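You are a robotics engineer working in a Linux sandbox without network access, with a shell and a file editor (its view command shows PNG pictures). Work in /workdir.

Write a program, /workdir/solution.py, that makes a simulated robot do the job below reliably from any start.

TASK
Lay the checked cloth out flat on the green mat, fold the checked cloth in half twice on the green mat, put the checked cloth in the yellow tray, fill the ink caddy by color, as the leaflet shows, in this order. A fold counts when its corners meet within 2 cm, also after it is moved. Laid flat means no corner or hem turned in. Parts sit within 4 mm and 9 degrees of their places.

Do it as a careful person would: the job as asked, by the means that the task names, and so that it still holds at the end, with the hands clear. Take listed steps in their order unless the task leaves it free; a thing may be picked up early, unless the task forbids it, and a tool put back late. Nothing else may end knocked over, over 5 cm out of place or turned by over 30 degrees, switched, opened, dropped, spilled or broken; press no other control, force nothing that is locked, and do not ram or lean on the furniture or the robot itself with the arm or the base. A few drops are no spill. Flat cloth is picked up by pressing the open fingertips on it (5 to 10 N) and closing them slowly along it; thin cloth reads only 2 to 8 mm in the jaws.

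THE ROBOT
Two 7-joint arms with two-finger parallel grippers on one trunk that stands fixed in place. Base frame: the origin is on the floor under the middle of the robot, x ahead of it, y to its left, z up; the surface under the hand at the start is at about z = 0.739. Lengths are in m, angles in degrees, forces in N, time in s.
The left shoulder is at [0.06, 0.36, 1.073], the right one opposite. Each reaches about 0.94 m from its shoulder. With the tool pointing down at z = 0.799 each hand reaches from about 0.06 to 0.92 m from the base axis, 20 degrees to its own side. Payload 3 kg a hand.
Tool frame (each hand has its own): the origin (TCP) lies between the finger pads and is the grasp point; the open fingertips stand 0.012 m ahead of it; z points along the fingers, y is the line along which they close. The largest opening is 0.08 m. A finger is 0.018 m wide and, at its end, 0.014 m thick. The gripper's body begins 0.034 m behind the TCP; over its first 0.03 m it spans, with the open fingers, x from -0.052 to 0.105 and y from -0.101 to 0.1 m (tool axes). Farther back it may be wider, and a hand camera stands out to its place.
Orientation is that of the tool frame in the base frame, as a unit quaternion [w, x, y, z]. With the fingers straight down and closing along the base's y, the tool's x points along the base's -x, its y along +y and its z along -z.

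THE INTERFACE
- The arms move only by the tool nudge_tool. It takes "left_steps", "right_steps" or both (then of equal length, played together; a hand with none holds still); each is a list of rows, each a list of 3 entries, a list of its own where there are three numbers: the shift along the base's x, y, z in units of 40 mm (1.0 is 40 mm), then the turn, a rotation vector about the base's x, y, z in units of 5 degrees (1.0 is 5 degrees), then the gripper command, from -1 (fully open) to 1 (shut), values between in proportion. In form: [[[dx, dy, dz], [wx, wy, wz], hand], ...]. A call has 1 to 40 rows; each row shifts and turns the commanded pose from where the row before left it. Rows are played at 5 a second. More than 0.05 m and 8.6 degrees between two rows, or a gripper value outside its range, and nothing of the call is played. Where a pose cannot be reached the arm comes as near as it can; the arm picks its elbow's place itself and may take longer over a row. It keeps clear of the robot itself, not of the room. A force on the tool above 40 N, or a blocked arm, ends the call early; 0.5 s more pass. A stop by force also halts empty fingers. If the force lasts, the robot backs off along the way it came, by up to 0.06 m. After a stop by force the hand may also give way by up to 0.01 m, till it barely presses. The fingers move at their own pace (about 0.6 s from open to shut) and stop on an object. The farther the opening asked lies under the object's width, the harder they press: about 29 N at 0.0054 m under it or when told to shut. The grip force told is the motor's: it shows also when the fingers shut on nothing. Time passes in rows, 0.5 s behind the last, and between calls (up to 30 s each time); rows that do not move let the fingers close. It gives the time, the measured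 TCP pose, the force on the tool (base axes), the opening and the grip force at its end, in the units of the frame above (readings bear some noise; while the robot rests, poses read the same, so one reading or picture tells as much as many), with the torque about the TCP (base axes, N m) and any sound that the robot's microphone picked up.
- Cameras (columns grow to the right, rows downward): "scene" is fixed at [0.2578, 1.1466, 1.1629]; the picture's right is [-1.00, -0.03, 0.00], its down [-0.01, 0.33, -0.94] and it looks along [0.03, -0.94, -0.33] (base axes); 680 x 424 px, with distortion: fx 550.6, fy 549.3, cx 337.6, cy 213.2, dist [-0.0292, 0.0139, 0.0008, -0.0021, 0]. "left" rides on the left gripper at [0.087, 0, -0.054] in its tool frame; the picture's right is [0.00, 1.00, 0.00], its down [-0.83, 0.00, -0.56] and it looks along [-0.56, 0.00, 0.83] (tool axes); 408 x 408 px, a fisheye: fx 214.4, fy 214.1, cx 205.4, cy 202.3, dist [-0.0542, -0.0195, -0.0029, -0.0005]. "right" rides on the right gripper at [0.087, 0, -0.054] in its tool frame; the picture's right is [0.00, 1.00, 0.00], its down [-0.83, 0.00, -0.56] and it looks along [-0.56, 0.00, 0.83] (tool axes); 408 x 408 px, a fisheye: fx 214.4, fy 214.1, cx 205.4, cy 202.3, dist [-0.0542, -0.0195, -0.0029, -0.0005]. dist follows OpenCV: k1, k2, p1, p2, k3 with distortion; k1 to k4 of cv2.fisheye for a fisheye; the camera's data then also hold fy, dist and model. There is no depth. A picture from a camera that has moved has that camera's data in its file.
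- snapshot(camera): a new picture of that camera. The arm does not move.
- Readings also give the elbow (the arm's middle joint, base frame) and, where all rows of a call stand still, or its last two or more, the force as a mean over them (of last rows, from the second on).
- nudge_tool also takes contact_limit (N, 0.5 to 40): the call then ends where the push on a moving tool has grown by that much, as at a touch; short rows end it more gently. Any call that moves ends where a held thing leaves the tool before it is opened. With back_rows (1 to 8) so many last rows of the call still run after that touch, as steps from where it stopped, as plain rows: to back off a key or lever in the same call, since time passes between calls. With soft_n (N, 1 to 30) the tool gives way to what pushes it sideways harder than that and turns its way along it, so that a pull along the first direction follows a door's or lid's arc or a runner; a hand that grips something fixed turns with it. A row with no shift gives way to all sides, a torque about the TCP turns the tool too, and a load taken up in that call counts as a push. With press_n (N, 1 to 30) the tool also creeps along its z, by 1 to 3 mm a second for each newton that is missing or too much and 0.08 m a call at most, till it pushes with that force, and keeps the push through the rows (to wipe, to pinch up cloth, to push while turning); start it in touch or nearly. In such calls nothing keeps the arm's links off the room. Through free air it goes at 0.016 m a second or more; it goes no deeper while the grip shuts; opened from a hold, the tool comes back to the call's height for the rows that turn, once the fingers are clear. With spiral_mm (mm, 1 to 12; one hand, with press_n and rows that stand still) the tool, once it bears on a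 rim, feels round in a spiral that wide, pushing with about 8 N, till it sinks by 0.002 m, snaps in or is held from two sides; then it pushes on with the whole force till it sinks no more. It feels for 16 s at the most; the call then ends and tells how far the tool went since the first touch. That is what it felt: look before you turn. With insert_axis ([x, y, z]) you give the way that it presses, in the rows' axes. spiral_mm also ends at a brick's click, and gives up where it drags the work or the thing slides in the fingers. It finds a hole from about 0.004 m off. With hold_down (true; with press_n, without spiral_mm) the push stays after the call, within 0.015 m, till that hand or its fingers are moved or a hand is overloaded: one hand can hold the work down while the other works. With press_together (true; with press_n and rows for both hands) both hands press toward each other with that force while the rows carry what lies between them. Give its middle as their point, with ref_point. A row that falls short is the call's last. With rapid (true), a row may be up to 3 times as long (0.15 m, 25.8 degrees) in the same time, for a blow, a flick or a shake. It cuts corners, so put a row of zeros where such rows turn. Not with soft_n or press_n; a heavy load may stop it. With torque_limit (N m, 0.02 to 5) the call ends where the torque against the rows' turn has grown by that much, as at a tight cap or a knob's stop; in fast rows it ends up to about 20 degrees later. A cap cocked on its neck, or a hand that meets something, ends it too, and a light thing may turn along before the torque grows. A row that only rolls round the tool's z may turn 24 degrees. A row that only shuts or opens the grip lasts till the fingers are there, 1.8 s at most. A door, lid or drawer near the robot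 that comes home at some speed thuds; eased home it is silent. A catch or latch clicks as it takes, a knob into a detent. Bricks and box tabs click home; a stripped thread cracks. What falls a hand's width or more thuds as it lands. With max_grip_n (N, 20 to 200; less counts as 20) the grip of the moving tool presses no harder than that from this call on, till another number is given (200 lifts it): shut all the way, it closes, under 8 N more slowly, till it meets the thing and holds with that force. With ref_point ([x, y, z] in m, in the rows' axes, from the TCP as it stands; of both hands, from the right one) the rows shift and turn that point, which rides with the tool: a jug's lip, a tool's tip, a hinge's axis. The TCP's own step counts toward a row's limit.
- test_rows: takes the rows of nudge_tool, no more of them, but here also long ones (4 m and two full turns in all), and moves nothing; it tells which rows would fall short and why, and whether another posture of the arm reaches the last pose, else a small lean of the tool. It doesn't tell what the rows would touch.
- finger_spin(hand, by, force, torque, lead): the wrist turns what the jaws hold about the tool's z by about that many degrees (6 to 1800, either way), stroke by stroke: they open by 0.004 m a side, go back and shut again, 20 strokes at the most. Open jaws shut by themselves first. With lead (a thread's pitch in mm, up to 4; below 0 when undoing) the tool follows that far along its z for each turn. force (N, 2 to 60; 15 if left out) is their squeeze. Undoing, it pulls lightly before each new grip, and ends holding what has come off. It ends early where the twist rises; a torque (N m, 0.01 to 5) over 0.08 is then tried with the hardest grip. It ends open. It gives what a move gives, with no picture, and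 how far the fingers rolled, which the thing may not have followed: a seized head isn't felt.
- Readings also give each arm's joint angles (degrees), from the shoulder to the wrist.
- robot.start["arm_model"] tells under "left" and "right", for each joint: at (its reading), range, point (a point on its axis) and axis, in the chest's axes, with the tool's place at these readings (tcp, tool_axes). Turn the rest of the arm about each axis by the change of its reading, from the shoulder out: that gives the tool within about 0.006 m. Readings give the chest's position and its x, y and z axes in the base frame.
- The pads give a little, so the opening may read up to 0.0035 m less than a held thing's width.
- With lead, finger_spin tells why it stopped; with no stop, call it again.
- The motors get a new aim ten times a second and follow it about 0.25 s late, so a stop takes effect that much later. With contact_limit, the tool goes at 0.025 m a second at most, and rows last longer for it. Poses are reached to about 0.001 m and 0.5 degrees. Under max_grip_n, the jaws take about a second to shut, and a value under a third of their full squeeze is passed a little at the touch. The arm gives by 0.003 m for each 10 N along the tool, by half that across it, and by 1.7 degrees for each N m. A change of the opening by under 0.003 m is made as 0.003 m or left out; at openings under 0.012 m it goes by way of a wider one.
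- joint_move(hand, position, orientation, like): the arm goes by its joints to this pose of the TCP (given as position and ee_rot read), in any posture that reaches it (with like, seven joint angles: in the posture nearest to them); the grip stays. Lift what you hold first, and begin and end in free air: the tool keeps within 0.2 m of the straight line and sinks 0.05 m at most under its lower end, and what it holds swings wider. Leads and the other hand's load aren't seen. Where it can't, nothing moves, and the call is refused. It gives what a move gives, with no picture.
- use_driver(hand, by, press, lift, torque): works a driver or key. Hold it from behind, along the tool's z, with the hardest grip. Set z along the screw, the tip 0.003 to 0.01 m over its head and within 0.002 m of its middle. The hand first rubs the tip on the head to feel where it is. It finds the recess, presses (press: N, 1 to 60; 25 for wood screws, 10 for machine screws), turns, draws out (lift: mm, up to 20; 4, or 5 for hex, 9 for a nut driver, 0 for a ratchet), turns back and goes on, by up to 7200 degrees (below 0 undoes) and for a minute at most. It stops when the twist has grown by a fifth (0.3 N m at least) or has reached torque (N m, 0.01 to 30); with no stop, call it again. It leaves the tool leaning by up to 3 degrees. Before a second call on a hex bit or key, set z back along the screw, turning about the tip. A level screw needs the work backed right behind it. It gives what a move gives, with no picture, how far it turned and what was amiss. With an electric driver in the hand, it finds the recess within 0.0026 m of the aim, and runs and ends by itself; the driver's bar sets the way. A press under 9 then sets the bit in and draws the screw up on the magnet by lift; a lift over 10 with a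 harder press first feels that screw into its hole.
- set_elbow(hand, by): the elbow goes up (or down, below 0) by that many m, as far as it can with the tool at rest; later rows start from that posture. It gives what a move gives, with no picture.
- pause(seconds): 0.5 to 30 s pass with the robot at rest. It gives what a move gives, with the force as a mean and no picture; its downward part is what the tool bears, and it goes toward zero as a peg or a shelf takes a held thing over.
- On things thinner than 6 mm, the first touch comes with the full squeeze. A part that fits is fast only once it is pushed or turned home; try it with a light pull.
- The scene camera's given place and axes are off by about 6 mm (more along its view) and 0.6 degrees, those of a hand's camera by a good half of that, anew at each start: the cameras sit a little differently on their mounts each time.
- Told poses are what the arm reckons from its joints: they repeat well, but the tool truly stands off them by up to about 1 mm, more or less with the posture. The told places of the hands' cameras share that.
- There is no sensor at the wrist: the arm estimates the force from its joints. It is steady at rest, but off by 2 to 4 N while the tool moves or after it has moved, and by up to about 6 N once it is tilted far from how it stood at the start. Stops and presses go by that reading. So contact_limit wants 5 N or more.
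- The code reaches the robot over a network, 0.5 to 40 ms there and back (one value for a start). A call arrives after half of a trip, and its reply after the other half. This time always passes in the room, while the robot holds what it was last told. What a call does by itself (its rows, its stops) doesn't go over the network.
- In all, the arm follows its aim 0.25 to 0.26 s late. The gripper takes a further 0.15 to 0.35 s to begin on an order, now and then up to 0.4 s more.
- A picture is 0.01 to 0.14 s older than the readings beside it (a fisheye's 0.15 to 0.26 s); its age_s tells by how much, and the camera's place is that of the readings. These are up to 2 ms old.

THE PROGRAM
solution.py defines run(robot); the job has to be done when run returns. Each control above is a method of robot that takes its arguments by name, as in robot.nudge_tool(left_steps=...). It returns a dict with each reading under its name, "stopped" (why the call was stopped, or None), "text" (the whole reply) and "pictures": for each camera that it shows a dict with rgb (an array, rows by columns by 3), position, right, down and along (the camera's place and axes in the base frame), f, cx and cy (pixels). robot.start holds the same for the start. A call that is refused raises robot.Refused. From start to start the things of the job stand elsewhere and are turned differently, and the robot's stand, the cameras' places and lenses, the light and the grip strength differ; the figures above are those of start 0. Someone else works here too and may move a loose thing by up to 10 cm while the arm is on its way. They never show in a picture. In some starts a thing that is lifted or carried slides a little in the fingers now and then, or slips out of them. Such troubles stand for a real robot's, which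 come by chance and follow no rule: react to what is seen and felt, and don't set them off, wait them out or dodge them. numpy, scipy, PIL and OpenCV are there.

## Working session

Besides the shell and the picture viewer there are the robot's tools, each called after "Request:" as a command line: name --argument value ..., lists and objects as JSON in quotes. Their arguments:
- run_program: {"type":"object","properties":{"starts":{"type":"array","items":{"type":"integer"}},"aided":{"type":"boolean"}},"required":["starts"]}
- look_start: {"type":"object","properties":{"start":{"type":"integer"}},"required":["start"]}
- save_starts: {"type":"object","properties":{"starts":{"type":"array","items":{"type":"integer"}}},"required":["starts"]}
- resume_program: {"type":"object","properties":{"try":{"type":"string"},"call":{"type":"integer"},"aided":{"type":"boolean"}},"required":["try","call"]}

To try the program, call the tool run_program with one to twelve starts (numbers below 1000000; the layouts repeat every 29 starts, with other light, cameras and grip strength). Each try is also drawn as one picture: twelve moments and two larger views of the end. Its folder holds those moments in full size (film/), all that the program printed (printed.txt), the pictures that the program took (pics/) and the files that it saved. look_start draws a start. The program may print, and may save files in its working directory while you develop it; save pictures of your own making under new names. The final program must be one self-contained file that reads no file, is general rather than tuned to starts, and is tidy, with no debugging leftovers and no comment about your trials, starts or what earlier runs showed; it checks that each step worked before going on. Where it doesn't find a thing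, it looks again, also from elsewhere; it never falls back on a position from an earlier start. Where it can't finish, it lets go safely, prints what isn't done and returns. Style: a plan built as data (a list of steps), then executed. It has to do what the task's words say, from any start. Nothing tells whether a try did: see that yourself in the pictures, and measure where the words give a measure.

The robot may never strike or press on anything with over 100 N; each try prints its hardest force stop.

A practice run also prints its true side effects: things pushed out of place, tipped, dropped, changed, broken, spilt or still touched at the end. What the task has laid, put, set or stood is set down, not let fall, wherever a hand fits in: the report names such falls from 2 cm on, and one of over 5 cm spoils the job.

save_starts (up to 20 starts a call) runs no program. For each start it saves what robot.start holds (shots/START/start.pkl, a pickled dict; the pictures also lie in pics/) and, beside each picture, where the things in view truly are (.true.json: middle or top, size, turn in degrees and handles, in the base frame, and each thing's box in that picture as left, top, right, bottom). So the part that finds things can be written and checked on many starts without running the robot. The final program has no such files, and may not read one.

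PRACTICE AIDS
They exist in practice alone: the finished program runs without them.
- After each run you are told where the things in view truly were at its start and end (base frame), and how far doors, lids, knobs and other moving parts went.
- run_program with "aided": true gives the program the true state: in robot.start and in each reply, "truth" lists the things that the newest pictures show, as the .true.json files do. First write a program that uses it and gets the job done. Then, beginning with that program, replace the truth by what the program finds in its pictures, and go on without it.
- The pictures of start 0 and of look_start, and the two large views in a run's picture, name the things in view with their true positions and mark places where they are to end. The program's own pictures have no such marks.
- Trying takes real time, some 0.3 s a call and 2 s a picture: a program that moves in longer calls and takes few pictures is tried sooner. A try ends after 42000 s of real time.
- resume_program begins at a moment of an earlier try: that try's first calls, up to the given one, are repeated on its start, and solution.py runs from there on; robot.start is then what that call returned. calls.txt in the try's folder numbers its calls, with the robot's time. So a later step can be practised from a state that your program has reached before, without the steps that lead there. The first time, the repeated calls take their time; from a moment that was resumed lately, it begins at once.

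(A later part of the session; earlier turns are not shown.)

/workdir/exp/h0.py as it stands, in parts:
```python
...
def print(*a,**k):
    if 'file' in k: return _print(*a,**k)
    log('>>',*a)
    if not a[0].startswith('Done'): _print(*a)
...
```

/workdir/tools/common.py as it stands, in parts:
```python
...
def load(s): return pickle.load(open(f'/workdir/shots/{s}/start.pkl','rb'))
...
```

```bash
cd /workdir; ls -lt exp | head -60; ls runs | awk -F'_start' '{n=$2%29; if (n==6||n==27) print $0}' | tr '\n' ' '; echo; ls runs | awk -F'_start' '{n=$2%29; if (n==20) print $0}' | tr '\n' ' '
```

```text
total 1172
-rw-r--r-- 1 agent agent  1394 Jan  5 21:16 h3.py
-rw-r--r-- 1 agent agent    48 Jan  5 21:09 q.json
-rw-r--r-- 1 agent agent  1545 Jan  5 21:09 h2.py
-rw-r--r-- 1 agent agent  2159 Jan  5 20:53 h1.py
-rw-r--r-- 1 agent agent   437 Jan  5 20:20 cal_44.pkl
-rw-r--r-- 1 agent agent   437 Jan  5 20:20 cal_421.pkl
-rw-r--r-- 1 agent agent   437 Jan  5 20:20 cal_33.pkl
-rw-r--r-- 1 agent agent   437 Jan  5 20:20 cal_410.pkl
-rw-r--r-- 1 agent agent   478 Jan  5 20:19 h0.py
-rw-r--r-- 1 agent agent   437 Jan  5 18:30 cal_418.pkl
-rw-r--r-- 1 agent agent   437 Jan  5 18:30 cal_407.pkl
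-rw-r--r-- 1 agent agent   437 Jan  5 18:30 cal_401.pkl
-rw-r--r-- 1 agent agent   437 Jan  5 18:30 cal_411.pkl
-rw-r--r-- 1 agent agent   437 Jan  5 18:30 cal_403.pkl
-rw-r--r-- 1 agent agent   437 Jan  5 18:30 cal_420.pkl
-rw-r--r-- 1 agent agent   437 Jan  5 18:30 cal_406.pkl
-rw-r--r-- 1 agent agent   437 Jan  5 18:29 cal_402.pkl
-rw-r--r-- 1 agent agent   437 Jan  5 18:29 cal_400.pkl
-rw-r--r-- 1 agent agent   437 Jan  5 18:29 cal_415.pkl
-rw-r--r-- 1 agent agent   437 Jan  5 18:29 cal_414.pkl
-rw-r--r-- 1 agent agent   437 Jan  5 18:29 cal_423.pkl
-rw-r--r-- 1 agent agent   437 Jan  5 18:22 cal_417.pkl
-rw-r--r-- 1 agent agent   437 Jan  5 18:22 cal_408.pkl
-rw-r--r-- 1 agent agent  1922 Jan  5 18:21 e91.py
-rw-r--r-- 1 agent agent  1434 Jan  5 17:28 e90.py
-rw-r--r-- 1 agent agent   437 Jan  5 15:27 cal_225.pkl
-rw-r--r-- 1 agent agent   437 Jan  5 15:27 cal_227.pkl
-rw-r--r-- 1 agent agent   437 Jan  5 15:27 cal_203.pkl
-rw-r--r-- 1 agent agent   437 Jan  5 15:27 cal_210.pkl
-rw-r--r-- 1 agent agent   437 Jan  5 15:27 cal_221.pkl
-rw-r--r-- 1 agent agent   437 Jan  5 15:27 cal_213.pkl
-rw-r--r-- 1 agent agent   437 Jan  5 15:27 cal_211.pkl
-rw-r--r-- 1 agent agent   437 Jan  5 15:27 cal_205.pkl
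-rw-r--r-- 1 agent agent   437 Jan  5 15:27 cal_206.pkl
-rw-r--r-- 1 agent agent   437 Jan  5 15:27 cal_204.pkl
-rw-r--r-- 1 agent agent   437 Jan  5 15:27 cal_208.pkl
-rw-r--r-- 1 agent agent   437 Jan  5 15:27 cal_212.pkl
-rw-r--r-- 1 agent agent   437 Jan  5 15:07 cal_207.pkl
-rw-r--r-- 1 agent agent   437 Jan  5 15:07 cal_91.pkl
-rw-r--r-- 1 agent agent   437 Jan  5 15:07 cal_102.pkl
-rw-r--r-- 1 agent agent    37 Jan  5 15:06 e89.py
-rw-r--r-- 1 agent agent   437 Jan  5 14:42 cal_218.pkl
-rw-r--r-- 1 agent agent   437 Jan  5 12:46 cal_15.pkl
-rw-r--r-- 1 agent agent   437 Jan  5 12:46 cal_120.pkl
-rw-r--r-- 1 agent agent   454 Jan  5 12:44 e88.py
-rw-r--r-- 1 agent agent   437 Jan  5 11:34 cal_20.pkl
-rw-r--r-- 1 agent agent   437 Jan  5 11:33 cal_62.pkl
-rw-r--r-- 1 agent agent   437 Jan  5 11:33 cal_49.pkl
-rw-r--r-- 1 agent agent   437 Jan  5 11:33 cal_4.pkl
-rw-r--r-- 1 agent agent   437 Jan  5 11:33 cal_73.pkl
-rw-r--r-- 1 agent agent  6731 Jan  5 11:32 dev.py
-rw-r--r-- 1 agent agent   925 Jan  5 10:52 e87.py
-rw-r--r-- 1 agent agent  2396 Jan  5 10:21 e85.py
-rw-r--r-- 1 agent agent   183 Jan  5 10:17 e86.py
-rw-r--r-- 1 agent agent   560 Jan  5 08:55 e83.py
-rw-r--r-- 1 agent agent  1129 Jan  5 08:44 e84.py
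-rw-r--r-- 1 agent agent   437 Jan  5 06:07 cal_107.pkl
-rw-r--r-- 1 agent agent   437 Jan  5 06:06 cal_78.pkl
-rw-r--r-- 1 agent agent  1621 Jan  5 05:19 e82.py
037_start27 038_start27 068_start6 069_start27 069_start6 070_start27 070_start6 071_start6 072_start27 073_start6 074_start6 110_start27 113_start27 113_start6 122_start230 123_start230 126_start238 126_start259 153_start27 153_start6 154_start6 155_start6 156_start6 157_start6 174_start27 174_start6 175_start404 176_start412 181_start433 183_start27 184_start6 
023_start20 036_start20 062_start20 094_start20 097_start20 120_start20 120_start49 121_start223 141_start20 143_start20 145_start20 146_start20 148_start20 148_start49 149_start20 150_start20 158_start20 159_start107 159_start20 159_start49 159_start78 167_start20 168_start20 168_start49 169_start20 169_start49 174_start20 174_start49 181_start426 
```

```bash
cd /workdir; cat exp/dev.py exp/devc.py exp/devh.py exp/h0.py exp/h3.py; cat exp/h2.py; cat tools/sn.py tools/ed.py
```

```text
# ---- development hooks
import pickle, os, time, sys, traceback
_T0 = time.time(); _N = [0]; TRUTH = {}
np.set_printoptions(precision=4, suppress=True, linewidth=200)
def log(*a):
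    with open('log.txt', 'a') as f: print(*a, file=f)
_picture = Arms.picture
def _pic(self, hand):
    o = self.robot.snapshot(camera=hand)
    for t in o.get('truth') or []: TRUTH.setdefault(t['name'], {}).update(t)
    p = Picture(o["pictures"][hand], self.pose(hand), self.opening(hand), self.mount[hand])
    names = [f.name for f in traceback.extract_stack()[:-1] if f.filename == __file__ or 'solution' in f.filename]
    names = [n for n in names if n not in ('run', 'look_at', 'look_from', '<listcomp>', '<lambda>', '_w')]
    _N[0] += 1; p.number = _N[0]
    pickle.dump(dict(o, tool=(p.tool.p, p.tool.r.as_quat()), opening=p.opening, mount=self.mount[hand], clock=self.state['clock'], table=getattr(self, 'tab', None) and self.tab.mat and (self.tab.mat.centre, self.tab.mat.size, self.tab.mat.yaw, self.tab.mat_z)),
                open('snap%03d_%s_%s.pkl' % (_N[0], hand[0], '.'.join(names[-2:])), 'wb'))
    return p
Arms.picture = _pic
_play = Arms.play
def _pl(self, tracks, **k):
    s = _play(self, tracks, **k)
    extra = [l for l in self.state['text'].split('\n') if not l.startswith(('stops so far', 'left_', 'right_', 'chest', 'clock', 'left joints', 'right joints'))]
    with open('moves.txt', 'a') as f:
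        print('%.1f' % self.state['clock'], '%.0f' % (time.time() - _T0), '.'.join(x.name for x in traceback.extract_stack()[-5:-1]), k, *[(h, len(t), t[-1][0].p, self.pose(h).p, '%.1f' % self.pose(h).gap(t[-1][0])[1], self.opening(h), self.state[h + '_gripper_force'], self.state[h + '_contact_force'], self.state[h + '_joint angles']) for h, t in tracks.items()], extra, file=f)
    if extra and 'as much as was asked' not in extra[0] and not ('press_n' in k and 'left the tool' in extra[0]): log('   !! %.1f' % self.state['clock'], '.'.join(x.name for x in traceback.extract_stack()[-4:-1]), ' | '.join(extra)[:110])
    return s
Arms.play = _pl
_tinit = Table.__init__
def _ti(self, arms): _tinit(self, arms); arms.tab = self
Table.__init__ = _ti
_survey = Table.survey
def _sv(self):
    key = '/workdir/exp/cal_%s.pkl' % os.getcwd().split('start')[-1]
    if self.arms.robot.start.get('clock', 1) > 0:
        c, s, y, self.mat_z, self.arms.mount = pickle.load(open(key, 'rb')); self.mat = Rect(c, s, y); self.edge = -0.2045
        self.arms.asked_opening = {h: self.arms.opening(h) if self.arms.state[h + '_gripper_force'] < 2 else 0 for h in HANDS}
        return
    _survey(self)
    pickle.dump((self.mat.centre, self.mat.size, self.mat.yaw, self.mat_z, self.arms.mount), open(key, 'wb'))
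    log('survey', self.mat, '%.4f' % self.mat_z, self.arms.mount, TRUTH.get('green mat'))
Table.survey = _sv
def true_cloth():
    return np.array(TRUTH['checked cloth']['own_corners']) if 'checked cloth' in TRUTH else None
def mm(v): return str((np.asarray(v) * 1000).round().astype(int).tolist()).replace(' ', '')
def variant():
    k = int(open('/workdir/exp/k').read()); open('/workdir/exp/k', 'w').write(str(k + 1)); return k
def scene(a, tag='', focus=None, zoom=70, quietly=False):
    o = a.robot.snapshot(camera='scene')
    for t in o.get('truth') or []: TRUTH.setdefault(t['name'], {}).update(t)
    _N[0] += 1
    c = TRUTH.get('checked cloth')
    if focus is None and c: focus = np.array(c['centre']) + [0, 0, 0.02]
    pickle.dump(dict(o, focus=focus, zoom=zoom), open('snap%03d_s_%s.pkl' % (_N[0], tag), 'wb'))
    if c and tag and not quietly: log('  #%d %s' % (_N[0], tag), (true_cloth() * 1000).round().astype(int).tolist(), 'top', c['top_z'], 'open', c['lies_open'])
    return true_cloth()
def quiet(f):
    def _w(robot):
        try: f(robot)
        except Exception as e:
            open('crash.txt', 'w').write(traceback.format_exc()); print('CRASH', repr(e), [(x.name, x.lineno) for x in traceback.extract_tb(e.__traceback__)[-4:]])
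    return _w
def fold_report():
    c = true_cloth() * 1000
    m, t = TRUTH['green mat'], TRUTH.get('yellow tray')
    ref = t if t and np.linalg.norm(c.mean(0)[:2] / 1000 - (t.get('centre') or t['top'])[:2]) < 0.14 else m
    c = np.c_[Rect(np.zeros(2), 0, wrap(ref['yaw'], 90)).local(c), c[:, 2]]
    D = np.linalg.norm(c[:, None] - c, axis=-1); P = np.linalg.norm((c[:, None] - c)[..., :2], axis=-1)
    if D.max() < 90: return 'ALL4 %.0f ' % D.max() + mm((c[[2, 3, 0]] - c[1]) / 1000) + ' x%.0f' % c[0, 0]
    for pairs in (((0, 1), (3, 2)), ((0, 3), (1, 2))):
        if max(D[p] for p in pairs) < 90: return 'HALF ' + mm([(c[i] - c[j]) / 1000 for i, j in pairs])
    return 'sides ' + str([int(D[i, i - 1]) for i in range(4)])
def watch(cls, name, pic=True):
    f = getattr(cls, name)
    def _w(self, *a, **k):
        try: return f(self, *a, **k)
        finally:
            ar = self.arms
            aided = 'truth' in ar.robot.start
            if aided: scene(ar, name, quietly=True)
            log('%.0f' % ar.state['clock'], 'c%d' % _CALLS[0], '#%d' % _N[0], name, *[round(ar.opening(h) * 1000, 1) for h in HANDS if 0 < ar.opening(h) < 0.012], *([fold_report(), 'top %.0f' % (1000 * (TRUTH['checked cloth']['top_z'] - ar.tab.mat_z)), TRUTH['checked cloth']['lies_open']] if aided else []))
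    setattr(cls, name, _w)
_CALLS = [0]
_ainit = Arms.__init__
class _Counted:
    def __init__(s, r): s._r = r
    def __getattr__(s, n):
        v = getattr(s._r, n)
        if n in ('start', 'Refused'): return v
        _CALLS[0] += 1; return v
def _ai(self, robot): _ainit(self, _Counted(robot))
Arms.__init__ = _ai
_sinit = Sight.__init__
def _si(self, table, pictures, *a, **k):
    _sinit(self, table, pictures, *a, **k); r = self.rect
    log('   sight', [p.number for p in pictures], 'at', mm(table.mat.local(r.centre)), 'size', mm(r.size), 'yaw %.1f' % (r.yaw - table.mat.yaw), 'area %.2f' % (self.area / CLOTH_SIDE ** 2), 'gaps', mm(self.corner_gaps()))
Sight.__init__ = _si
_follow = Sight.follow
def _fo(self, frame, outline):
    m = _follow(self, frame, outline); log('   follow', mm(frame.local(m.world([0.15, 0])) - [0.15, 0]), '%.1f' % (m.yaw - frame.yaw)); return m
Sight.follow = _fo
WATCH = ('pinch', 'lay_over', 'pat', 'slide', 'let_go')
for _n in WATCH: watch(Fingers, _n)
watch(Fingers, 'take_overhang')
START = int(os.getcwd().split('start')[-1])
def closeup(t, xy, yaw, hand=None, h=0.022):
    a = t.arms; r = facing(yaw, 22)
    pose = on_tips(np.asarray(xy)[:2] + 0.005 * heading(yaw), t.mat_z + h, r)
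    hand = hand or max(HANDS, key=lambda k: min(a.reserve(k, pose), 0.05) + 0.001 * SIDE[k])
    if a.reserve(hand, pose) < 0.01: return
    t.make_room(hand, xy); t.travel({hand: pose}, FULL_OPENING); a.picture(hand)
PRESS=8
_ch=Cloth.choose_hold
def _c(self,*a):
    r=_ch(self,*a);log('   hold',r[0].hand,r[0].yaw,r[0].lean,'%.2f'%r[1],r[2]);return r
Cloth.choose_hold=_c
_to=Fingers.take_overhang
def _t(self,hold,*a):
    try: return _to(self,hold,*a)
    finally: self.arms.picture(hold.hand);log('   tilt %.0f'%np.degrees(np.arccos(-self.arms.pose(hold.hand).r.apply(UP)[2])))
Fingers.take_overhang=_t
def rep(a,tag):
    scene(a,tag,quietly=True);log('%.0f'%a.state['clock'],'c%d'%_CALLS[0],'#%d'%_N[0],tag,fold_report(),'top %.0f'%(1000*(TRUTH['checked cloth']['top_z']-a.tab.mat_z)))
def d_press(t,f,xy,yaw,force,rows=10,opening=0.0,floor=None,to=None,hands=HANDS):
    a=t.arms; floor=t.mat_z if floor is None else floor
    hand,rs=t.stance([xy]+([to] if to is not None else []),[yaw],hands); r=rs[0]
    t.make_room(hand,xy)
    p={hand:on_tips(xy,floor,r)}
    f.hover(p,opening);f.land(p)
    s=a.pose(hand); d=at(to-xy,0) if to is not None else np.zeros(3)
    a.play({hand:[(Pose(s.p+d*k,r),opening) for k in np.r_[0,np.linspace(0,1,rows)]]},press_n=force,insert_axis=[0,0,-1])
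    rep(a,'  down')
    a.lift([hand],0.04)
class _S:
    def smooth(self, start, end, floor, hands=HANDS):
        """Smooths the cloth from start to end, in strokes of one finger while the other holds it down."""
        ahead, length = unit(end - start), np.linalg.norm(end - start) - FINGER_THICKNESS
        strokes = int(np.ceil(length / FULL_OPENING))
        stride = length / strokes
        spots = [start + ahead * (FINGER_THICKNESS / 2 + stride * k) for k in range(strokes)]
        hand, rs = self.table.stance([xy + ahead * stride / 4 for xy in spots], [angle_of(ahead) + 90], hands)
        self.table.make_room(hand, min(start, end, key=lambda xy: SIDE[hand] * xy[1]))
        for xy, r in zip(spots, rs):
            pose = {hand: on_tips(xy, floor, r)}
            self.hover(pose, 0.002, 0.09 if xy is spots[0] else 0.0)
            self.land(pose)
            self.arms.play({hand: [(self.arms.pose(hand).shifted(at(ahead, 0) * opening / 2), opening)
                                   for opening in np.linspace(0.01, stride, 9)]}, press_n=PRESS, insert_axis=[0, 0, -1])
            self.arms.lift([hand], self.HOVER)

Fingers.smooth=_S.smooth
def loc(t):
    c=true_cloth();return mm(np.c_[t.mat.local(c),c[:,2]-t.mat_z])
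def hrep(t,tag):
    scene(t.arms,tag,zoom=130,quietly=True);log('%.0f'%t.arms.state['clock'],'c%d'%_CALLS[0],'#%d'%_N[0],tag,loc(t),TRUTH['checked cloth']['lies_open'])
_print=print
def print(*a,**k):
    if 'file' in k: return _print(*a,**k)
    log('>>',*a)
    if not a[0].startswith('Done'): _print(*a)
for _n in ('fold_again','stow'): watch(Cloth,_n)
def hwatch(cls,name):
    f=getattr(cls,name)
    def _w(self,*a,**k):
        try: return f(self,*a,**k)
        finally: hrep(self.table,name)
    setattr(cls,name,_w)
hwatch(Fingers,'comb');hwatch(Cloth,'square_up')
_mp=make_plan
def make_plan(robot):
    p=_mp(robot);return p[:5]+p[6:]
def _hw(cls,name):
    f=getattr(cls,name)
    def _w(self,*a,**k):
        r=f(self,*a,**k);log('     ',name,loc(self.table));return r
    setattr(cls,name,_w)
_hw(Fingers,'take_overhang');_hw(Fingers,'lay_over');_hw(Cloth,'over_edge')
_lc=Cloth.lay_corners
def _l(self,end,near,far,*a):
    m=self.table.mat;log('      seen',mm(m.local(end.world(near))),mm(m.local(end.world(far))));return _lc(self,end,near,far,*a)
Cloth.lay_corners=_l
_ca=Fingers.carry
def _c(self,paths):
    _ca(self,paths)
    if len(paths)==2:
        hrep(self.table,'pre');log('      tips',mm([self.table.mat.local(self.arms.pose(h).tip) for h in HANDS]),[round(float(np.degrees(np.arcsin(self.arms.pose(h).r.apply(UP)[:2]@self.table.mat.axes[0])))) for h in HANDS]);self.arms.picture('right')
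Fingers.carry=_c
_cb=Fingers.comb
def _cm(self,*a):
    if self.arms.state['clock']>480 and self.arms.robot.start['clock']==0: raise RuntimeError('too long')
    return _cb(self,*a)
Fingers.comb=_cm
def run(robot):
    if robot.start['clock']==0: return execute(make_plan(robot),(Trouble,robot.Refused))
    a=Arms(robot);t=Table(a);t.survey();c=Cloth(t);m=t.mat;c.creased=True
    scene(a)
    if TRUTH['checked cloth']['lies_open']>0.7: c.fold_once();log(c.is_halved())
    else: c.folded=Rect(np.array(TRUTH['checked cloth']['centre'][:2]),np.array([1,0.5])*CLOTH_SIDE,m.yaw+90)
    c.fold_again();log(c.is_quartered())
def _fa2(self):
    table, fingers, arms = self.table, self.fingers, self.arms
    z, half, lean = table.mat_z + V.get('z', RELEASE_HEIGHT[2]), V.get('half', 0.055), V.get('lean', 8)
    holds = [Hold(hand, -90 * SIDE[hand], lean) for hand in HANDS]
    def res(hold, end, along, tilt):
        return arms.reserve(hold.hand, hold.pose(end.shifted([0, half * SIDE[hold.hand]]), along, z, tilt, 0.04))
    lane = max(np.linspace(-0.09, 0.09, 7), key=lambda lane: min(res(h, table.mat.shifted([table.edge - OVERHANG, lane]), al, ti) for h in holds for al, ti in ((0, 30), (0.32, -18))))
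    sight = self.look_at_folded()
    hind = sight.extent(self.folded, 0)[0]
    middles = {hand: np.mean(sight.extent(self.folded, half * SIDE[hand])) for hand in HANDS}
    end = self.over_edge(sight, self.folded.shifted([hind, 0]), OVERHANG, lane, (90, -90))
    lays = []
    for hold in holds:
        e = end.shifted([0, half * SIDE[hold.hand]])
        table.travel({hold.hand: hold.pose(e.shifted([0, 0.06 * SIDE[hold.hand]]), -0.006, table.z + 0.1, 20, FULL_OPENING)}, FULL_OPENING) if lays else None
        bite = fingers.take_overhang(hold, e, OVERHANG + 0.001, 2)
        tilt = max(RELEASE_TILTS, key=lambda tilt: min(res(hold, end, 0.32, tilt), 0.015))
        lays.append((hold, e.shifted([2 * (middles[hold.hand] - hind) - bite + 0.005, 0]), tilt)); log('lane', lane, 'tilt', tilt, 'bite', bite)
    fingers.lay_over(lays, 2)
    self.folded = Rect(end.world([0.75 * CLOTH_SIDE, 0]), np.full(2, CLOTH_SIDE / 2), end.yaw)
Cloth.fold_again=_fa2
import sys
from common import *
# usage: sn.py [-s size] [-c cols] run[,n,n-m..] ...
args=sys.argv[1:];size=300;cols=4
while args[0].startswith('-'):
    if args[0]=='-s': size=int(args[1])
    if args[0]=='-c': cols=int(args[1])
    args=args[2:]
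ims=[]
for run in args:
  run,*sel=run.split(',')
  S=set()
  for s in sel:
    a,*b=s.split('-');S|=set(range(int(a),int(b[0] if b else a)+1))
  for n,o in snaps(run):
    if S and int(n.split('_')[0]) not in S: continue
    im=pic(o)['rgb']
    if im.shape[1]>500:
        c=o.get('focus')
        if c is None: im=im[80:340,130:390]
        else:
            u,v=project(pic(o),c).astype(int);r=o.get('zoom',110);u=np.clip(u,r,680-r);v=np.clip(v,r,424-r);im=im[v-r:v+r,u-r:u+r]
    else: im=im[::-1,::-1]
    ims.append(lab(cv2.resize(im,(size,size),interpolation=cv2.INTER_AREA if im.shape[0]>size else cv2.INTER_CUBIC),n[:size//10]))
save('a',grid(ims,cols))
def sub(f,a,b):
    f='/workdir/src/'+[x for x in __import__('os').listdir('/workdir/src') if x.startswith(f)][0] if len(f)==2 else f
    s=open(f).read(); assert s.count(a)==1,(f,a,s.count(a)); open(f,'w').write(s.replace(a,b))
def fn(f,name,new):
    """replace a def (method or function) by new text"""
    import re
    f='/workdir/src/'+[x for x in __import__('os').listdir('/workdir/src') if x.startswith(f)][0] if len(f)==2 else f
    s=open(f).read(); ms=list(re.finditer(r'^( *)def %s\(.*\n(?:(?:\1 +.*)?\n)*'%name,s,re.M)); assert len(ms)==1,(name,len(ms)); m=ms[0]
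    tail=m.group(0)[len(m.group(0).rstrip('\n')):]
    open(f,'w').write(s[:m.start()]+(new.strip('\n')+tail if new.strip() else '')+s[m.end():])
```

```bash
cd /workdir; ls runs/181_start433 runs/183_start27 runs/184_start6 | head -80; cat runs/181_start433/printed.txt; for r in 153_start27 153_start6 154_start6 155_start6 156_start6 157_start6 183_start27 184_start6; do echo "== $r"; cat runs/$r/log.txt 2>/dev/null | cut -c1-200 | head -14; done; ls shots | head -40 | tr '\n' ' '
```

```text
runs/181_start433:
calls.txt
film
film.png
pics
printed.txt
solution.py

runs/183_start27:
pics

runs/184_start6:
pics
Done: find the mat and the table's edge
Trouble: the cloth is caught in the laundry
Trouble: the cloth is caught in the laundry
Trouble: the cloth is caught in the laundry
Trouble: the cloth is caught in the laundry
Done: take the hands clear
Not done: lay the cloth out flat on the mat
Not done: fold the cloth in half
Not done: fold the cloth in half again
Not done: put the cloth in the tray
Not done: fill the ink caddy by colour
== 153_start27
survey Rect(centre=array([0.5041, 0.0048]), size=array([0.3685, 0.4085]), yaw=np.float64(3.7221061104211657)) 0.7431 {'left': array([ 0.0028, -0.0015,  0.0079,  0.0023, -0.0061, -0.0004]), 'right': ar
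   sight [12] at [-76,379] size [220,302] yaw -0.4 area 0.72 gaps [3,2,10,25]
{'name': 'folded blue baby t-shirt', 'centre': [0.455, 0.59, 0.751], 'corners': [[0.541, 0.653, 0.758], [0.364, 0.643, 0.755], [0.368, 0.533, 0.755], [0.521, 0.514, 0.761]], 'top_z': 0.761}
hem [-98,507] [50,537]
61 c38 #13 pinch 2.0 sides [248, 301, 244, 280] top 56 0.76
  #14 up [[334, 612, 743], [264, 360, 651], [465, 259, 743], [502, 521, 774]] top 0.816 open 0.73
[-2.5, -0.5, -1.5] [('[459,597,771]', 0, 0), ('[455,590,751]', 0, 0)]
  #16 up [[365, 597, 743], [256, 442, 665], [454, 302, 743], [502, 520, 771]] top 0.866 open 0.61
[-1.1, 1.4, -2.1] [('[459,597,771]', 0, 0), ('[455,590,751]', 0, 0)]
  #18 up [[384, 552, 788], [243, 539, 702], [447, 360, 743], [495, 526, 797]] top 0.916 open 0.47
[-0.8, -0.9, -0.4] [('[457,598,776]', 0, 0), ('[454,590,752]', 0, 0)]
== 153_start6
survey Rect(centre=array([ 0.5114, -0.0678]), size=array([0.3671, 0.4071]), yaw=np.float64(-1.0654632236677604)) 0.7460 {'left': array([ 0.0028, -0.0005,  0.0035, -0.0081,  0.0079, -0.0147]), 'right':
   sight [12] at [-75,382] size [222,301] yaw -1.3 area 0.74 gaps [0,2,12,11]
{'name': 'folded blue baby t-shirt', 'centre': [0.514, 0.521, 0.754], 'corners': [[0.606, 0.576, 0.76], [0.428, 0.581, 0.758], [0.423, 0.471, 0.757], [0.574, 0.439, 0.763]], 'top_z': 0.764}
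hem [-97,521] [57,537]
64 c39 #13 pinch 2.0 sides [266, 297, 248, 281] top 32 0.77
  #14 up [[358, 548, 745], [301, 272, 671], [523, 198, 748], [565, 449, 776]] top 0.815 open 0.73
[0.0, 0.4, 0.0] [('[519,525,773]', 0, 0), ('[514,520,754]', 0, 0)]
  #16 up [[426, 550, 745], [300, 352, 678], [519, 245, 745], [562, 447, 771]] top 0.865 open 0.61
[0.6, -0.6, -0.7] [('[520,526,776]', 0, 0), ('[514,520,754]', 0, 0)]
  #18 up [[425, 531, 766], [286, 434, 740], [518, 315, 746], [567, 459, 813]] top 0.916 open 0.46
[0.8, 1.5, 1.4] [('[522,530,792]', 0, 0), ('[514,520,754]', 0, 0)]
== 154_start6
[424,58,767] [500,17,763] [[604,25,758],[541,107,772],[396,10,764],[462,-77,761]] 0.793
151.65430637692333 0.23457767555084452 [ 0.5048 -0.2723 -0.8192]
   !! 90.3 travel.move.glide right hand out of reach, approached as far as the arm can: row 21 (row 21: the arm would meet the other arm; s
   !! 91.0 travel.move.glide right hand out of reach, approached as far as the arm can: row 1 (row 1: the arm would meet the other arm; sho
   !! 91.8 travel.move.glide right hand out of reach, approached as far as the arm can: row 1 (row 1: the arm would meet the other arm; sho
== 155_start6
[399,68,776] [482,47,768] [[578,84,757],[494,143,791],[385,14,765],[470,-54,761]] 0.815
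0 [8, -1, -18] [-7, -2, 33] None
1 [9, -1, -20] [-7, -2, 33] None
2 [7, -1, -17] [-6, 0, 29] None
3 [7, -2, -22] [-6, -1, 32] None
4 [4, -2, -20] [-4, -1, 31] None
5 [4, 0, -15] [-4, -2, 30] None
6 [5, -1, -18] [-4, -2, 33] None
7 [5, -2, -21] [-5, -1, 34] None
8 [5, -2, -22] [-6, -1, 35] None
9 [4, -2, -22] [-5, 0, 36] None
   !! 119.3 _w.run.glide stopped in row 2 (right hand): the force on the tool passed its limit at 40 N (the readings are from after the
10 [1, 2, -1] [0, 0, 0] stopped in row 2 (right hand): the force on the tool passed its limit at 40 N (the readings are from after the stop); the commanded pose is now the measured one
[351,76,865] [365,147,851] [[353,58,815],[357,233,861],[341,232,889],[336,58,851]] 0.949
== 156_start6
[566,449,773] [520,527,773] [[17,-2,10],[43,137,5],[-135,134,3],[-135,24,4]] 0.783
0.008 h9 False False [567,448,751] [567,448,751] [568,449,763] [-47,77,9] [47,137,143,191]
0.0 h9 False False [570,449,751] [570,451,751] [572,447,766] [-48,77,6] [45,136,141,191]
0.003 h9 False False [575,447,751] [574,462,753] [575,458,765] [-50,71,6] [46,135,139,187]
-0.003 h8 False False [578,459,751] [578,474,752] [580,468,765] [-55,67,6] [44,135,139,187]
-0.008 h7 False False [583,470,750] [582,483,752] [583,479,764] [-59,63,7] [45,133,139,187]
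0.012 h10 False False [586,479,752] [586,461,753] [585,461,764] [-52,68,7] [44,134,134,186]
== 157_start6
72 c10 #1 pinch 2.4 sides [273, 302, 213, 298] top 31 0.83
pull [3, 15, 0] [-1, -6, 31] [559,425,759] [65,84,159,176] [16,2]
grip [3, 14, 0] [-4, -6, 31] [562,424,759] [61,109,158,176] [0,2]
grip [-1, 2, 0] [1, -1, 3] [556,415,767] [70,114,158,177] [8,2]
grip [-1, 2, 0] [0, -2, 5] [558,415,767] [68,115,159,178] [0,2]
grip [-1, 2, 0] [0, -1, 2] [556,415,767] [33,115,158,177] [12,2]
grip [-1, 2, 0] [0, -1, 3] [557,415,768] [68,115,158,178] [2,2]
pull [1, 15, 0] [-2, -9, 12] [540,330,781] [77,116,165,198] [2,2]
tw [0, 10, 1] [1, -5, 10] [541,325,783] [78,111,165,192] [0,2]
tw [0, 7, -1] [0, -5, 11] [540,322,784] [79,102,167,187] [0,2]
tw [0, 4, 0] [1, -4, 9] [539,318,785] [80,98,169,185] [0,2]
wait [0, 4, 0] [1, -4, 9] [539,318,785] [80,98,169,185] [0,2]
== 183_start27
== 184_start6
0 1 10 102 107 11 12 13 14 15 16 17 18 19 2 20 21 22 23 24 25 26 27 28 29 3 30 31 32 33 35 38 4 44 49 5 51 53 56 58 
```

Request:
look_start --start 27

```text
clock: 0.0
left_position: [0.5947, 0.2292, 0.9865]
left_ee_rot: [0.0, 0.0, 1.0, 0.0]
left_contact_force: [0.0, 0.0, 0.0]
left_wrist_torque: [0.0, 0.0, 0.0]
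left_opening: 0.0799
left_gripper_force: 0.1
left_joint angles: [9.6, 6.2, 4.2, 124.0, -0.6, 49.9, 14.2]
left_elbow: [0.173, 0.335, 1.3779]
right_position: [0.5957, -0.2111, 1.0943]
right_ee_rot: [0.001, 0.0, 1.0, 0.0]
right_contact_force: [0.0, 0.0, 0.0]
right_wrist_torque: [0.0, 0.0, 0.0]
right_opening: 0.0799
right_gripper_force: 0.1
right_joint angles: [11.2, 0.4, 4.4, 114.6, -0.1, 64.9, 15.6]
right_elbow: [0.142, -0.337, 1.388]
chest position: [-0.0, 0.0002, 1.0731]
chest axes: [[1.0, 0.0, 0.0], [0.0, 1.0, 0.0], [0.0, 0.0, 1.0]]
pictures: runs/190_start27/pics/000_scene.png, runs/190_start27/pics/000_right.png, runs/190_start27/pics/000_left.png
```

View /workdir/runs/190_start27/pics/000_scene.png

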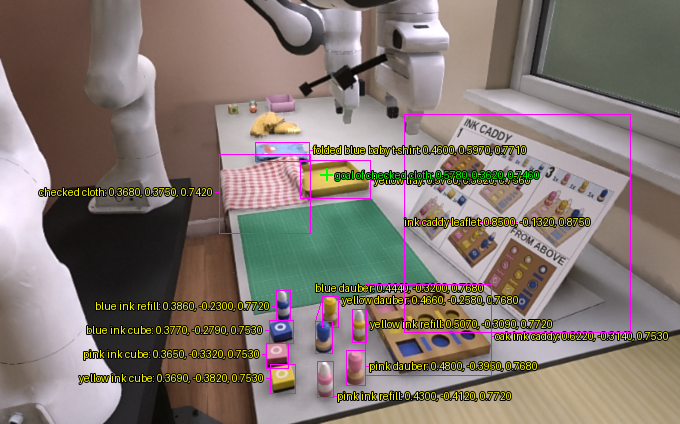

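View /workdir/runs/181_start433/film.png

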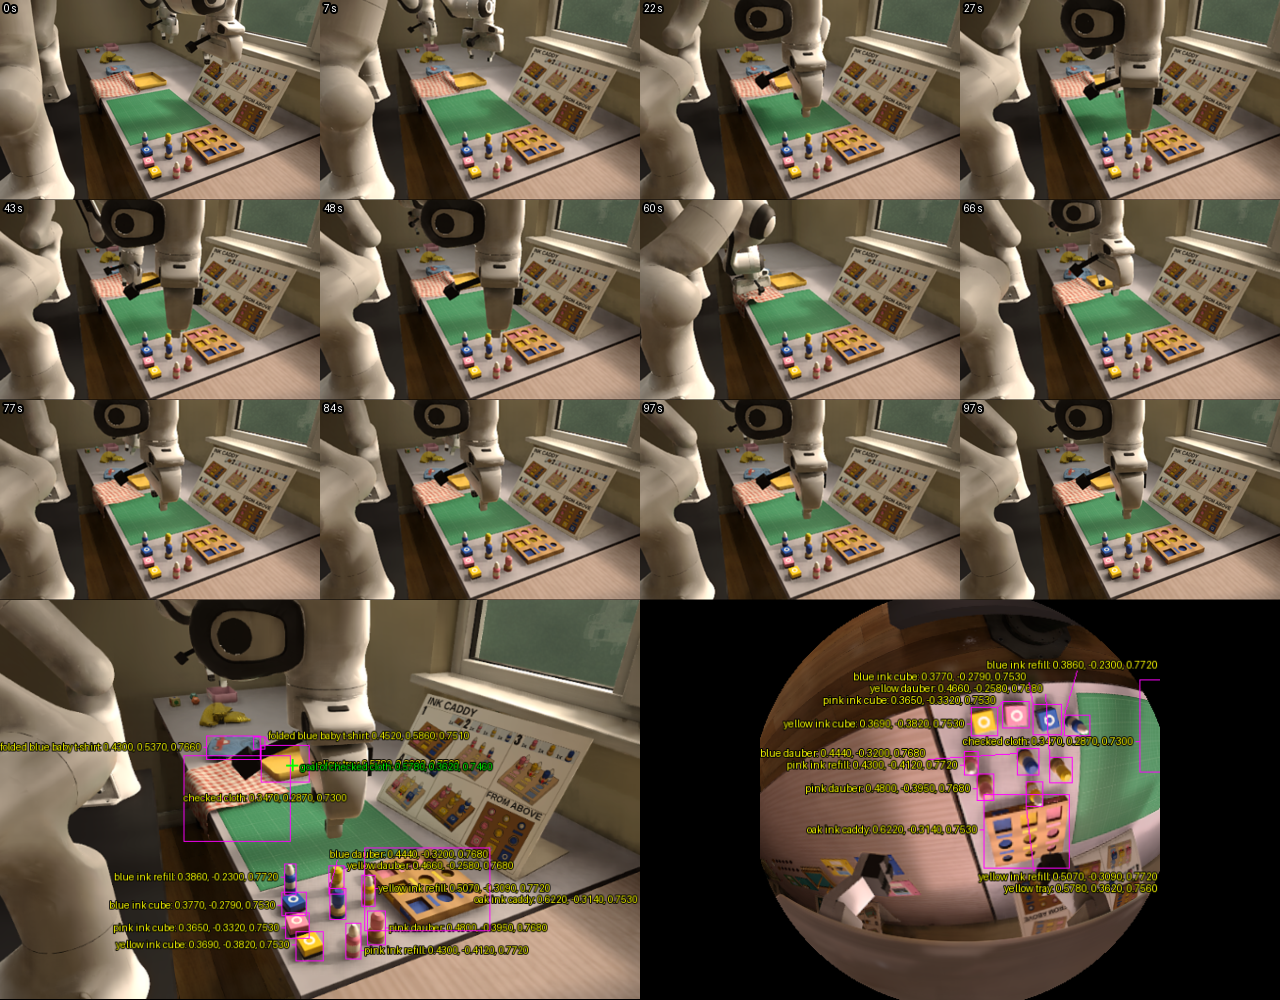

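```bash
cd /workdir/tools; ls ../runs/153_start27 ../runs/153_start6 | grep snap | tr '\n' ' '; python3 sn.py -s 480 -c 3 153_start27,12,15,17 153_start6,12,15,17
```

```text
snap001_l_survey.find_mat.pkl snap002_r_survey.find_mat.pkl snap003_r__sv.survey.pkl snap004_r__sv.survey.pkl snap005_r__sv.survey.pkl snap006_r__sv.survey.pkl snap007_l__sv.survey.pkl snap008_l__sv.survey.pkl snap009_l__sv.survey.pkl snap010_l__sv.survey.pkl snap011_l_survey.find_edge.pkl snap012_l_find.look.pkl snap013_s_pinch.pkl snap014_s_up.pkl snap015_l_.pkl snap016_s_up.pkl snap017_l_.pkl snap018_s_up.pkl snap019_l_.pkl snap001_l_survey.find_mat.pkl snap002_r_survey.find_mat.pkl snap003_l__sv.survey.pkl snap004_l__sv.survey.pkl snap005_l__sv.survey.pkl snap006_l__sv.survey.pkl snap007_r__sv.survey.pkl snap008_r__sv.survey.pkl snap009_r__sv.survey.pkl snap010_r__sv.survey.pkl snap011_l_survey.find_edge.pkl snap012_l_find.look.pkl snap013_s_pinch.pkl snap014_s_up.pkl snap015_l_.pkl snap016_s_up.pkl snap017_l_.pkl snap018_s_up.pkl snap019_l_.pkl 
```

View /workdir/v/a.png

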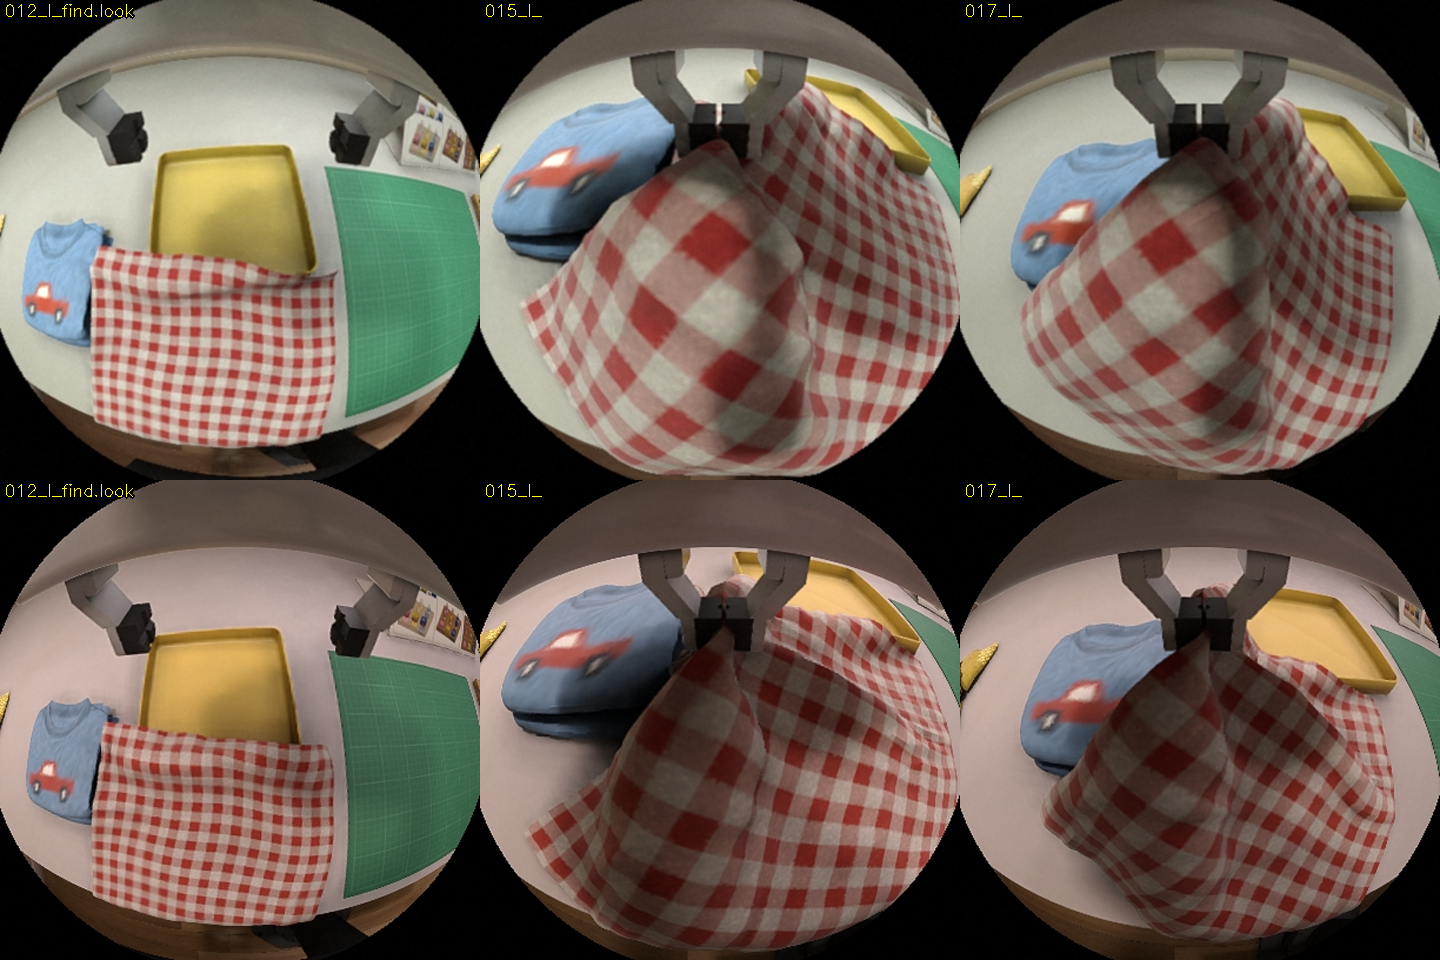

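```bash
cd /workdir; python3 - <<'E'
import json,glob,numpy as np
for s in range(29):
    T={}
    for f in glob.glob(f'shots/{s}/pics/*.true.json')+glob.glob(f'shots/{s}/*.true.json'):
        d=json.load(open(f))
        for t in (d if isinstance(d,list) else d.get('things',d.get('truth',[]))): T[t['name']]=t
    m=T.get('green mat');c=T.get('checked cloth')
    print(s,m and (m.get('centre') or m.get('top')),m and m['yaw'],c and (c.get('centre'),c.get('lies_open')))
E
cut -c1-170 runs/185_start421/log.txt | head -60; cut -c1-170 runs/169_start20/log.txt | head -30
```

```text
0 [0.433, 0.11, 0.741] -91.0 ([0.328, 0.424, 0.734], 0.89)
1 [0.493, 0.154, 0.735] -87.0 ([0.368, 0.483, 0.728], 0.88)
2 [0.653, 0.005, 0.743] -84.0 ([0.51, 0.307, 0.736], 0.86)
3 [0.689, -0.094, 0.739] -97.0 ([0.618, 0.273, 0.731], 0.86)
4 [0.61, -0.038, 0.744] -83.0 ([0.459, 0.283, 0.761], 0.25)
5 [0.449, -0.013, 0.742] -96.0 ([0.365, 0.325, 0.732], 0.83)
6 [0.51, -0.067, 0.746] -91.0 ([0.413, 0.317, 0.746], 0.85)
7 [0.715, -0.021, 0.743] -94.0 ([0.627, 0.322, 0.735], 0.86)
8 [0.494, 0.043, 0.746] -88.0 ([0.363, 0.378, 0.737], 0.84)
9 [0.583, 0.126, 0.75] -89.0 ([0.47, 0.434, 0.748], 0.84)
10 [0.503, 0.151, 0.75] -86.0 ([0.359, 0.494, 0.74], 0.84)
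11 [0.561, 0.062, 0.734] -90.0 ([0.451, 0.392, 0.727], 0.9)
12 [0.54, 0.103, 0.746] -93.0 ([0.441, 0.434, 0.738], 0.85)
13 [0.602, 0.009, 0.749] -96.0 ([0.529, 0.363, 0.742], 0.88)
14 [0.558, 0.054, 0.738] -84.0 ([0.408, 0.373, 0.73], 0.84)
15 [0.688, -0.1, 0.749] -86.0 ([0.547, 0.201, 0.765], 0.26)
16 [0.641, 0.022, 0.747] -91.0 ([0.544, 0.34, 0.742], 0.91)
17 [0.549, 0.167, 0.739] -89.0 ([0.431, 0.513, 0.731], 0.85)
18 [0.49, -0.018, 0.746] -94.0 ([0.402, 0.341, 0.739], 0.86)
19 [0.485, 0.057, 0.75] -92.0 ([0.389, 0.403, 0.744], 0.89)
20 [0.472, -0.456, 0.747] -86.0 ([0.365, -0.148, 0.772], 0.22)
21 [0.689, -0.038, 0.74] -84.0 ([0.543, 0.29, 0.733], 0.86)
22 [0.638, -0.007, 0.747] -94.0 ([0.555, 0.382, 0.74], 0.84)
23 [0.659, 0.003, 0.741] -94.0 ([0.569, 0.365, 0.735], 0.84)
24 [0.578, 0.161, 0.737] -90.0 ([0.474, 0.545, 0.732], 0.86)
25 [0.544, 0.116, 0.745] -93.0 ([0.455, 0.471, 0.741], 0.81)
26 [0.545, 0.117, 0.746] -84.0 ([0.394, 0.458, 0.737], 0.85)
27 [0.503, 0.004, 0.744] -86.0 ([0.368, 0.375, 0.742], 0.84)
28 [0.681, -0.002, 0.741] -89.0 ([0.561, 0.33, 0.733], 0.86)
survey Rect(centre=array([ 0.6881, -0.1002]), size=array([0.3723, 0.4123]), yaw=np.float64(3.8620048894716517)) 0.7481 {'left': array([ 0.0002, -0.0035, -0.0079, -0.0055,
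>> Done: find the mat and the table's edge
   sight [12] at [-120,317] size [163,127] yaw -43.0 area 0.21 gaps [7,5,37,24]
86 c44 #13 comb [[46,179,3],[-150,117,7],[63,8,1],[54,45,1]] 0.39
   sight [14, 15] at [-37,67] size [186,211] yaw 5.7 area 0.39 gaps [2,3,69,11]
118 c58 #16 comb [[94,-53,3],[-52,181,1],[-222,83,-32],[-207,-47,-1]] 0.62
   sight [17, 18] at [-50,47] size [272,184] yaw -0.1 area 0.55 gaps [42,2,2,7]
149 c72 #19 comb [[-116,-106,2],[133,28,1],[12,217,-1],[-117,166,1]] 0.63
   sight [20, 21] at [-12,44] size [208,272] yaw 5.1 area 0.63 gaps [4,9,6,42]
181 c86 #22 comb [[-210,57,-1],[-14,-123,1],[164,-2,1],[74,135,1]] 0.62
   sight [23, 24] at [-25,3] size [288,197] yaw 16.8 area 0.61 gaps [8,6,51,5]
214 c100 #25 comb [[46,199,2],[-208,66,-1],[-96,-137,1],[95,-94,1]] 0.74
   sight [26, 27] at [-36,25] size [244,275] yaw 12.7 area 0.73 gaps [1,19,2,18]
   sight [28, 29] at [-34,26] size [244,274] yaw 12.9 area 0.73 gaps [1,19,2,19]
236 c118 #30 slide 11.8 sides [301, 294, 235, 245] top 18 0.82
236 c119 #31 square_up [[151,182,2],[-134,106,1],[-93,-126,1],[152,-119,1]] 0.82
   sight [32, 33] at [30,21] size [253,289] yaw 0.4 area 0.83 gaps [1,18,1,3]
275 c135 #34 comb [[152,-88,2],[33,175,1],[-175,144,1],[-150,-110,1]] 0.78
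   sight [35, 36] at [-18,24] size [296,245] yaw 5.0 area 0.79 gaps [31,1,1,4]
   sight [37, 38] at [-16,23] size [297,246] yaw 4.6 area 0.80 gaps [31,3,1,4]
295 c153 #39 slide 11.5 sides [291, 290, 260, 228] top 16 0.84
295 c154 #40 square_up [[151,-88,2],[119,201,1],[-134,138,1],[-141,-91,1]] 0.84
   sight [41, 42] at [4,36] size [288,258] yaw -0.8 area 0.84 gaps [1,2,1,2]
333 c170 #43 comb [[-114,-134,2],[151,-52,1],[52,169,1],[-161,126,1]] 0.77
   sight [44, 45] at [-14,23] size [252,278] yaw 10.9 area 0.78 gaps [0,7,1,8]
   sight [46, 47] at [-14,23] size [250,277] yaw 10.9 area 0.77 gaps [1,7,1,8]
355 c188 #48 slide 11.5 sides [294, 269, 247, 234] top 14 0.82
355 c189 #49 square_up [[-116,-122,2],[153,-99,1],[126,147,1],[-107,172,1]] 0.82
   sight [50, 51] at [10,21] size [249,298] yaw -3.7 area 0.82 gaps [17,1,6,2]
394 c205 #52 comb [[-164,139,2],[-114,-127,1],[130,-40,1],[98,165,1]] 0.78
   sight [53, 54] at [-14,28] size [290,247] yaw 2.9 area 0.79 gaps [21,0,3,3]
   sight [55, 56] at [-12,28] size [288,248] yaw 3.0 area 0.78 gaps [21,0,4,3]
414 c223 #57 slide 11.5 sides [296, 281, 254, 205] top 12 0.83
414 c224 #58 square_up [[-139,156,2],[-99,-122,1],[148,-60,1],[157,145,1]] 0.83
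   sight [59, 60] at [12,32] size [289,255] yaw -1.0 area 0.83 gaps [9,1,6,2]
>> Trouble: the cloth does not open out
   sight [61, 62] at [12,32] size [291,255] yaw -1.0 area 0.83 gaps [8,2,5,1]
   sight [63] at [19,32] size [275,255] yaw -1.2 area 0.78 gaps [8,11,13,1]
456 c246 #64 comb [[85,197,2],[-186,107,1],[-82,-131,1],[124,-95,1]] 0.81
   sight [65, 66] at [-4,25] size [262,282] yaw 11.9 area 0.82 gaps [1,6,1,24]
   sight [67, 68] at [-5,25] size [264,281] yaw 11.9 area 0.83 gaps [2,5,2,24]
477 c264 #69 slide 11.5 11.8 sides [297, 295, 262, 228] top 18 0.85
477 c265 #70 square_up [[150,180,2],[-141,134,1],[-77,-121,1],[151,-117,1]] 0.85
   sight [71, 72] at [28,22] size [269,286] yaw 2.4 area 0.87 gaps [2,5,1,11]
515 c281 #73 comb [[151,-96,2],[55,181,1],[-174,118,1],[-148,-113,1]] 0.81
   sight [74, 75] at [-14,15] size [297,245] yaw 3.7 area 0.82 gaps [27,4,5,2]
   sight [76, 77] at [-14,14] size [298,248] yaw 3.7 area 0.83 gaps [28,5,6,3]
536 c299 #78 slide 11.5 sides [292, 300, 275, 217] top 17 0.84
536 c300 #79 square_up [[151,-111,2],[143,189,1],[-127,135,1],[-140,-82,1]] 0.84
   sight [80, 81] at [10,30] size [285,262] yaw -2.7 area 0.84 gaps [2,2,9,8]
575 c316 #82 comb [[-126,-132,2],[116,-93,1],[66,173,1],[-144,140,1]] 0.74
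   sight [83, 84] at [-10,27] size [250,280] yaw 5.4 area 0.76 gaps [2,10,10,11]
   sight [85, 86] at [-10,28] size [248,280] yaw 5.5 area 0.76 gaps [1,11,11,11]
594 c334 #87 slide 11.5 11.8 sides [293, 274, 287, 229] top 17 0.84
594 c335 #88 square_up [[-120,-117,2],[155,-115,1],[129,172,1],[-101,175,1]] 0.84
   sight [89, 90] at [19,31] size [260,296] yaw -2.9 area 0.86 gaps [2,5,5,1]
632 c351 #91 comb [[-167,134,2],[-128,-143,1],[124,-10,1],[107,158,1]] 0.77
   sight [92, 93] at [-16,25] size [281,250] yaw 6.3 area 0.78 gaps [5,2,1,27]
665 c365 #94 comb [[102,170,2],[-181,116,1],[-88,-137,1],[107,-129,1]] 0.83
   sight [95, 96] at [-11,6] size [266,281] yaw 7.6 area 0.83 gaps [5,2,6,26]
survey Rect(centre=array([ 0.472 , -0.4561]), size=array([0.3678, 0.4078]), yaw=np.float64(3.9389554623351035)) 0.7466 {'left': array([-0.0023, -0.0011, -0.0039, -0.003 ,
>> Done: find the mat and the table's edge
   sight [12] at [-85,316] size [114,143] yaw -39.1 area 0.18 gaps [29,2,10,4]
90 c43 #13 ROUND comb [[54,41,5],[7,31,4],[19,35,1],[92,-69,1]] 0.25
   sight [14, 15] at [9,-30] size [185,125] yaw 9.2 area 0.24 gaps [18,5,48,11]
132 c58 #16 ROUND comb [[85,-106,2],[72,-46,3],[79,-57,1],[-130,-134,1]] 0.32
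   sight [17, 18] at [-10,-76] size [219,136] yaw 37.1 area 0.30 gaps [7,11,50,37]
179 c75 #19 ROUND comb [[-110,-156,6],[-20,-129,3],[-27,-122,1],[16,85,1]] 0.4
   sight [20, 21] at [-18,-55] size [173,220] yaw 4.1 area 0.40 gaps [12,62,6,1]
   !! 204.9 _w.comb.drag stopped in row 9 (right hand): the force on the tool passed its limit at 59 N (the readings are from after the
   !! 206.8 _w.comb.drag stopped in row 7 (right hand): the force on the tool passed its limit at 57 N (the readings are from after the
   !! 208.5 _w.comb.drag stopped in row 6 (right hand): the force on the tool passed its limit at 56 N (the readings are from after the
   !! 209.9 _w.comb.drag stopped in row 5 (right hand): the force on the tool passed its limit at 46 N (the readings are from after the
211 c92 #22 ROUND comb [[-193,79,-729],[-216,-122,-741],[-164,-62,-730],[-245,-146,-706]] 0.28
>> Trouble: the cloth is not to be seen
>> Trouble: the cloth is not to be seen
   sight [27] at [365,-29] size [148,22] yaw -20.7 area 0.04 gaps [4,3,1,3]
   sight [32] at [319,-120] size [147,23] yaw 10.9 area 0.04 gaps [2,6,1,5]
>> Trouble: the cloth is not to be seen
>> Trouble: the cloth is not to be seen
>> Done: take the hands clear
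>> Not done: lay the cloth out flat on the mat
>> Not done: fold the cloth in half
>> Not done: fold the cloth in half again
>> Not done: put the cloth in the tray
```

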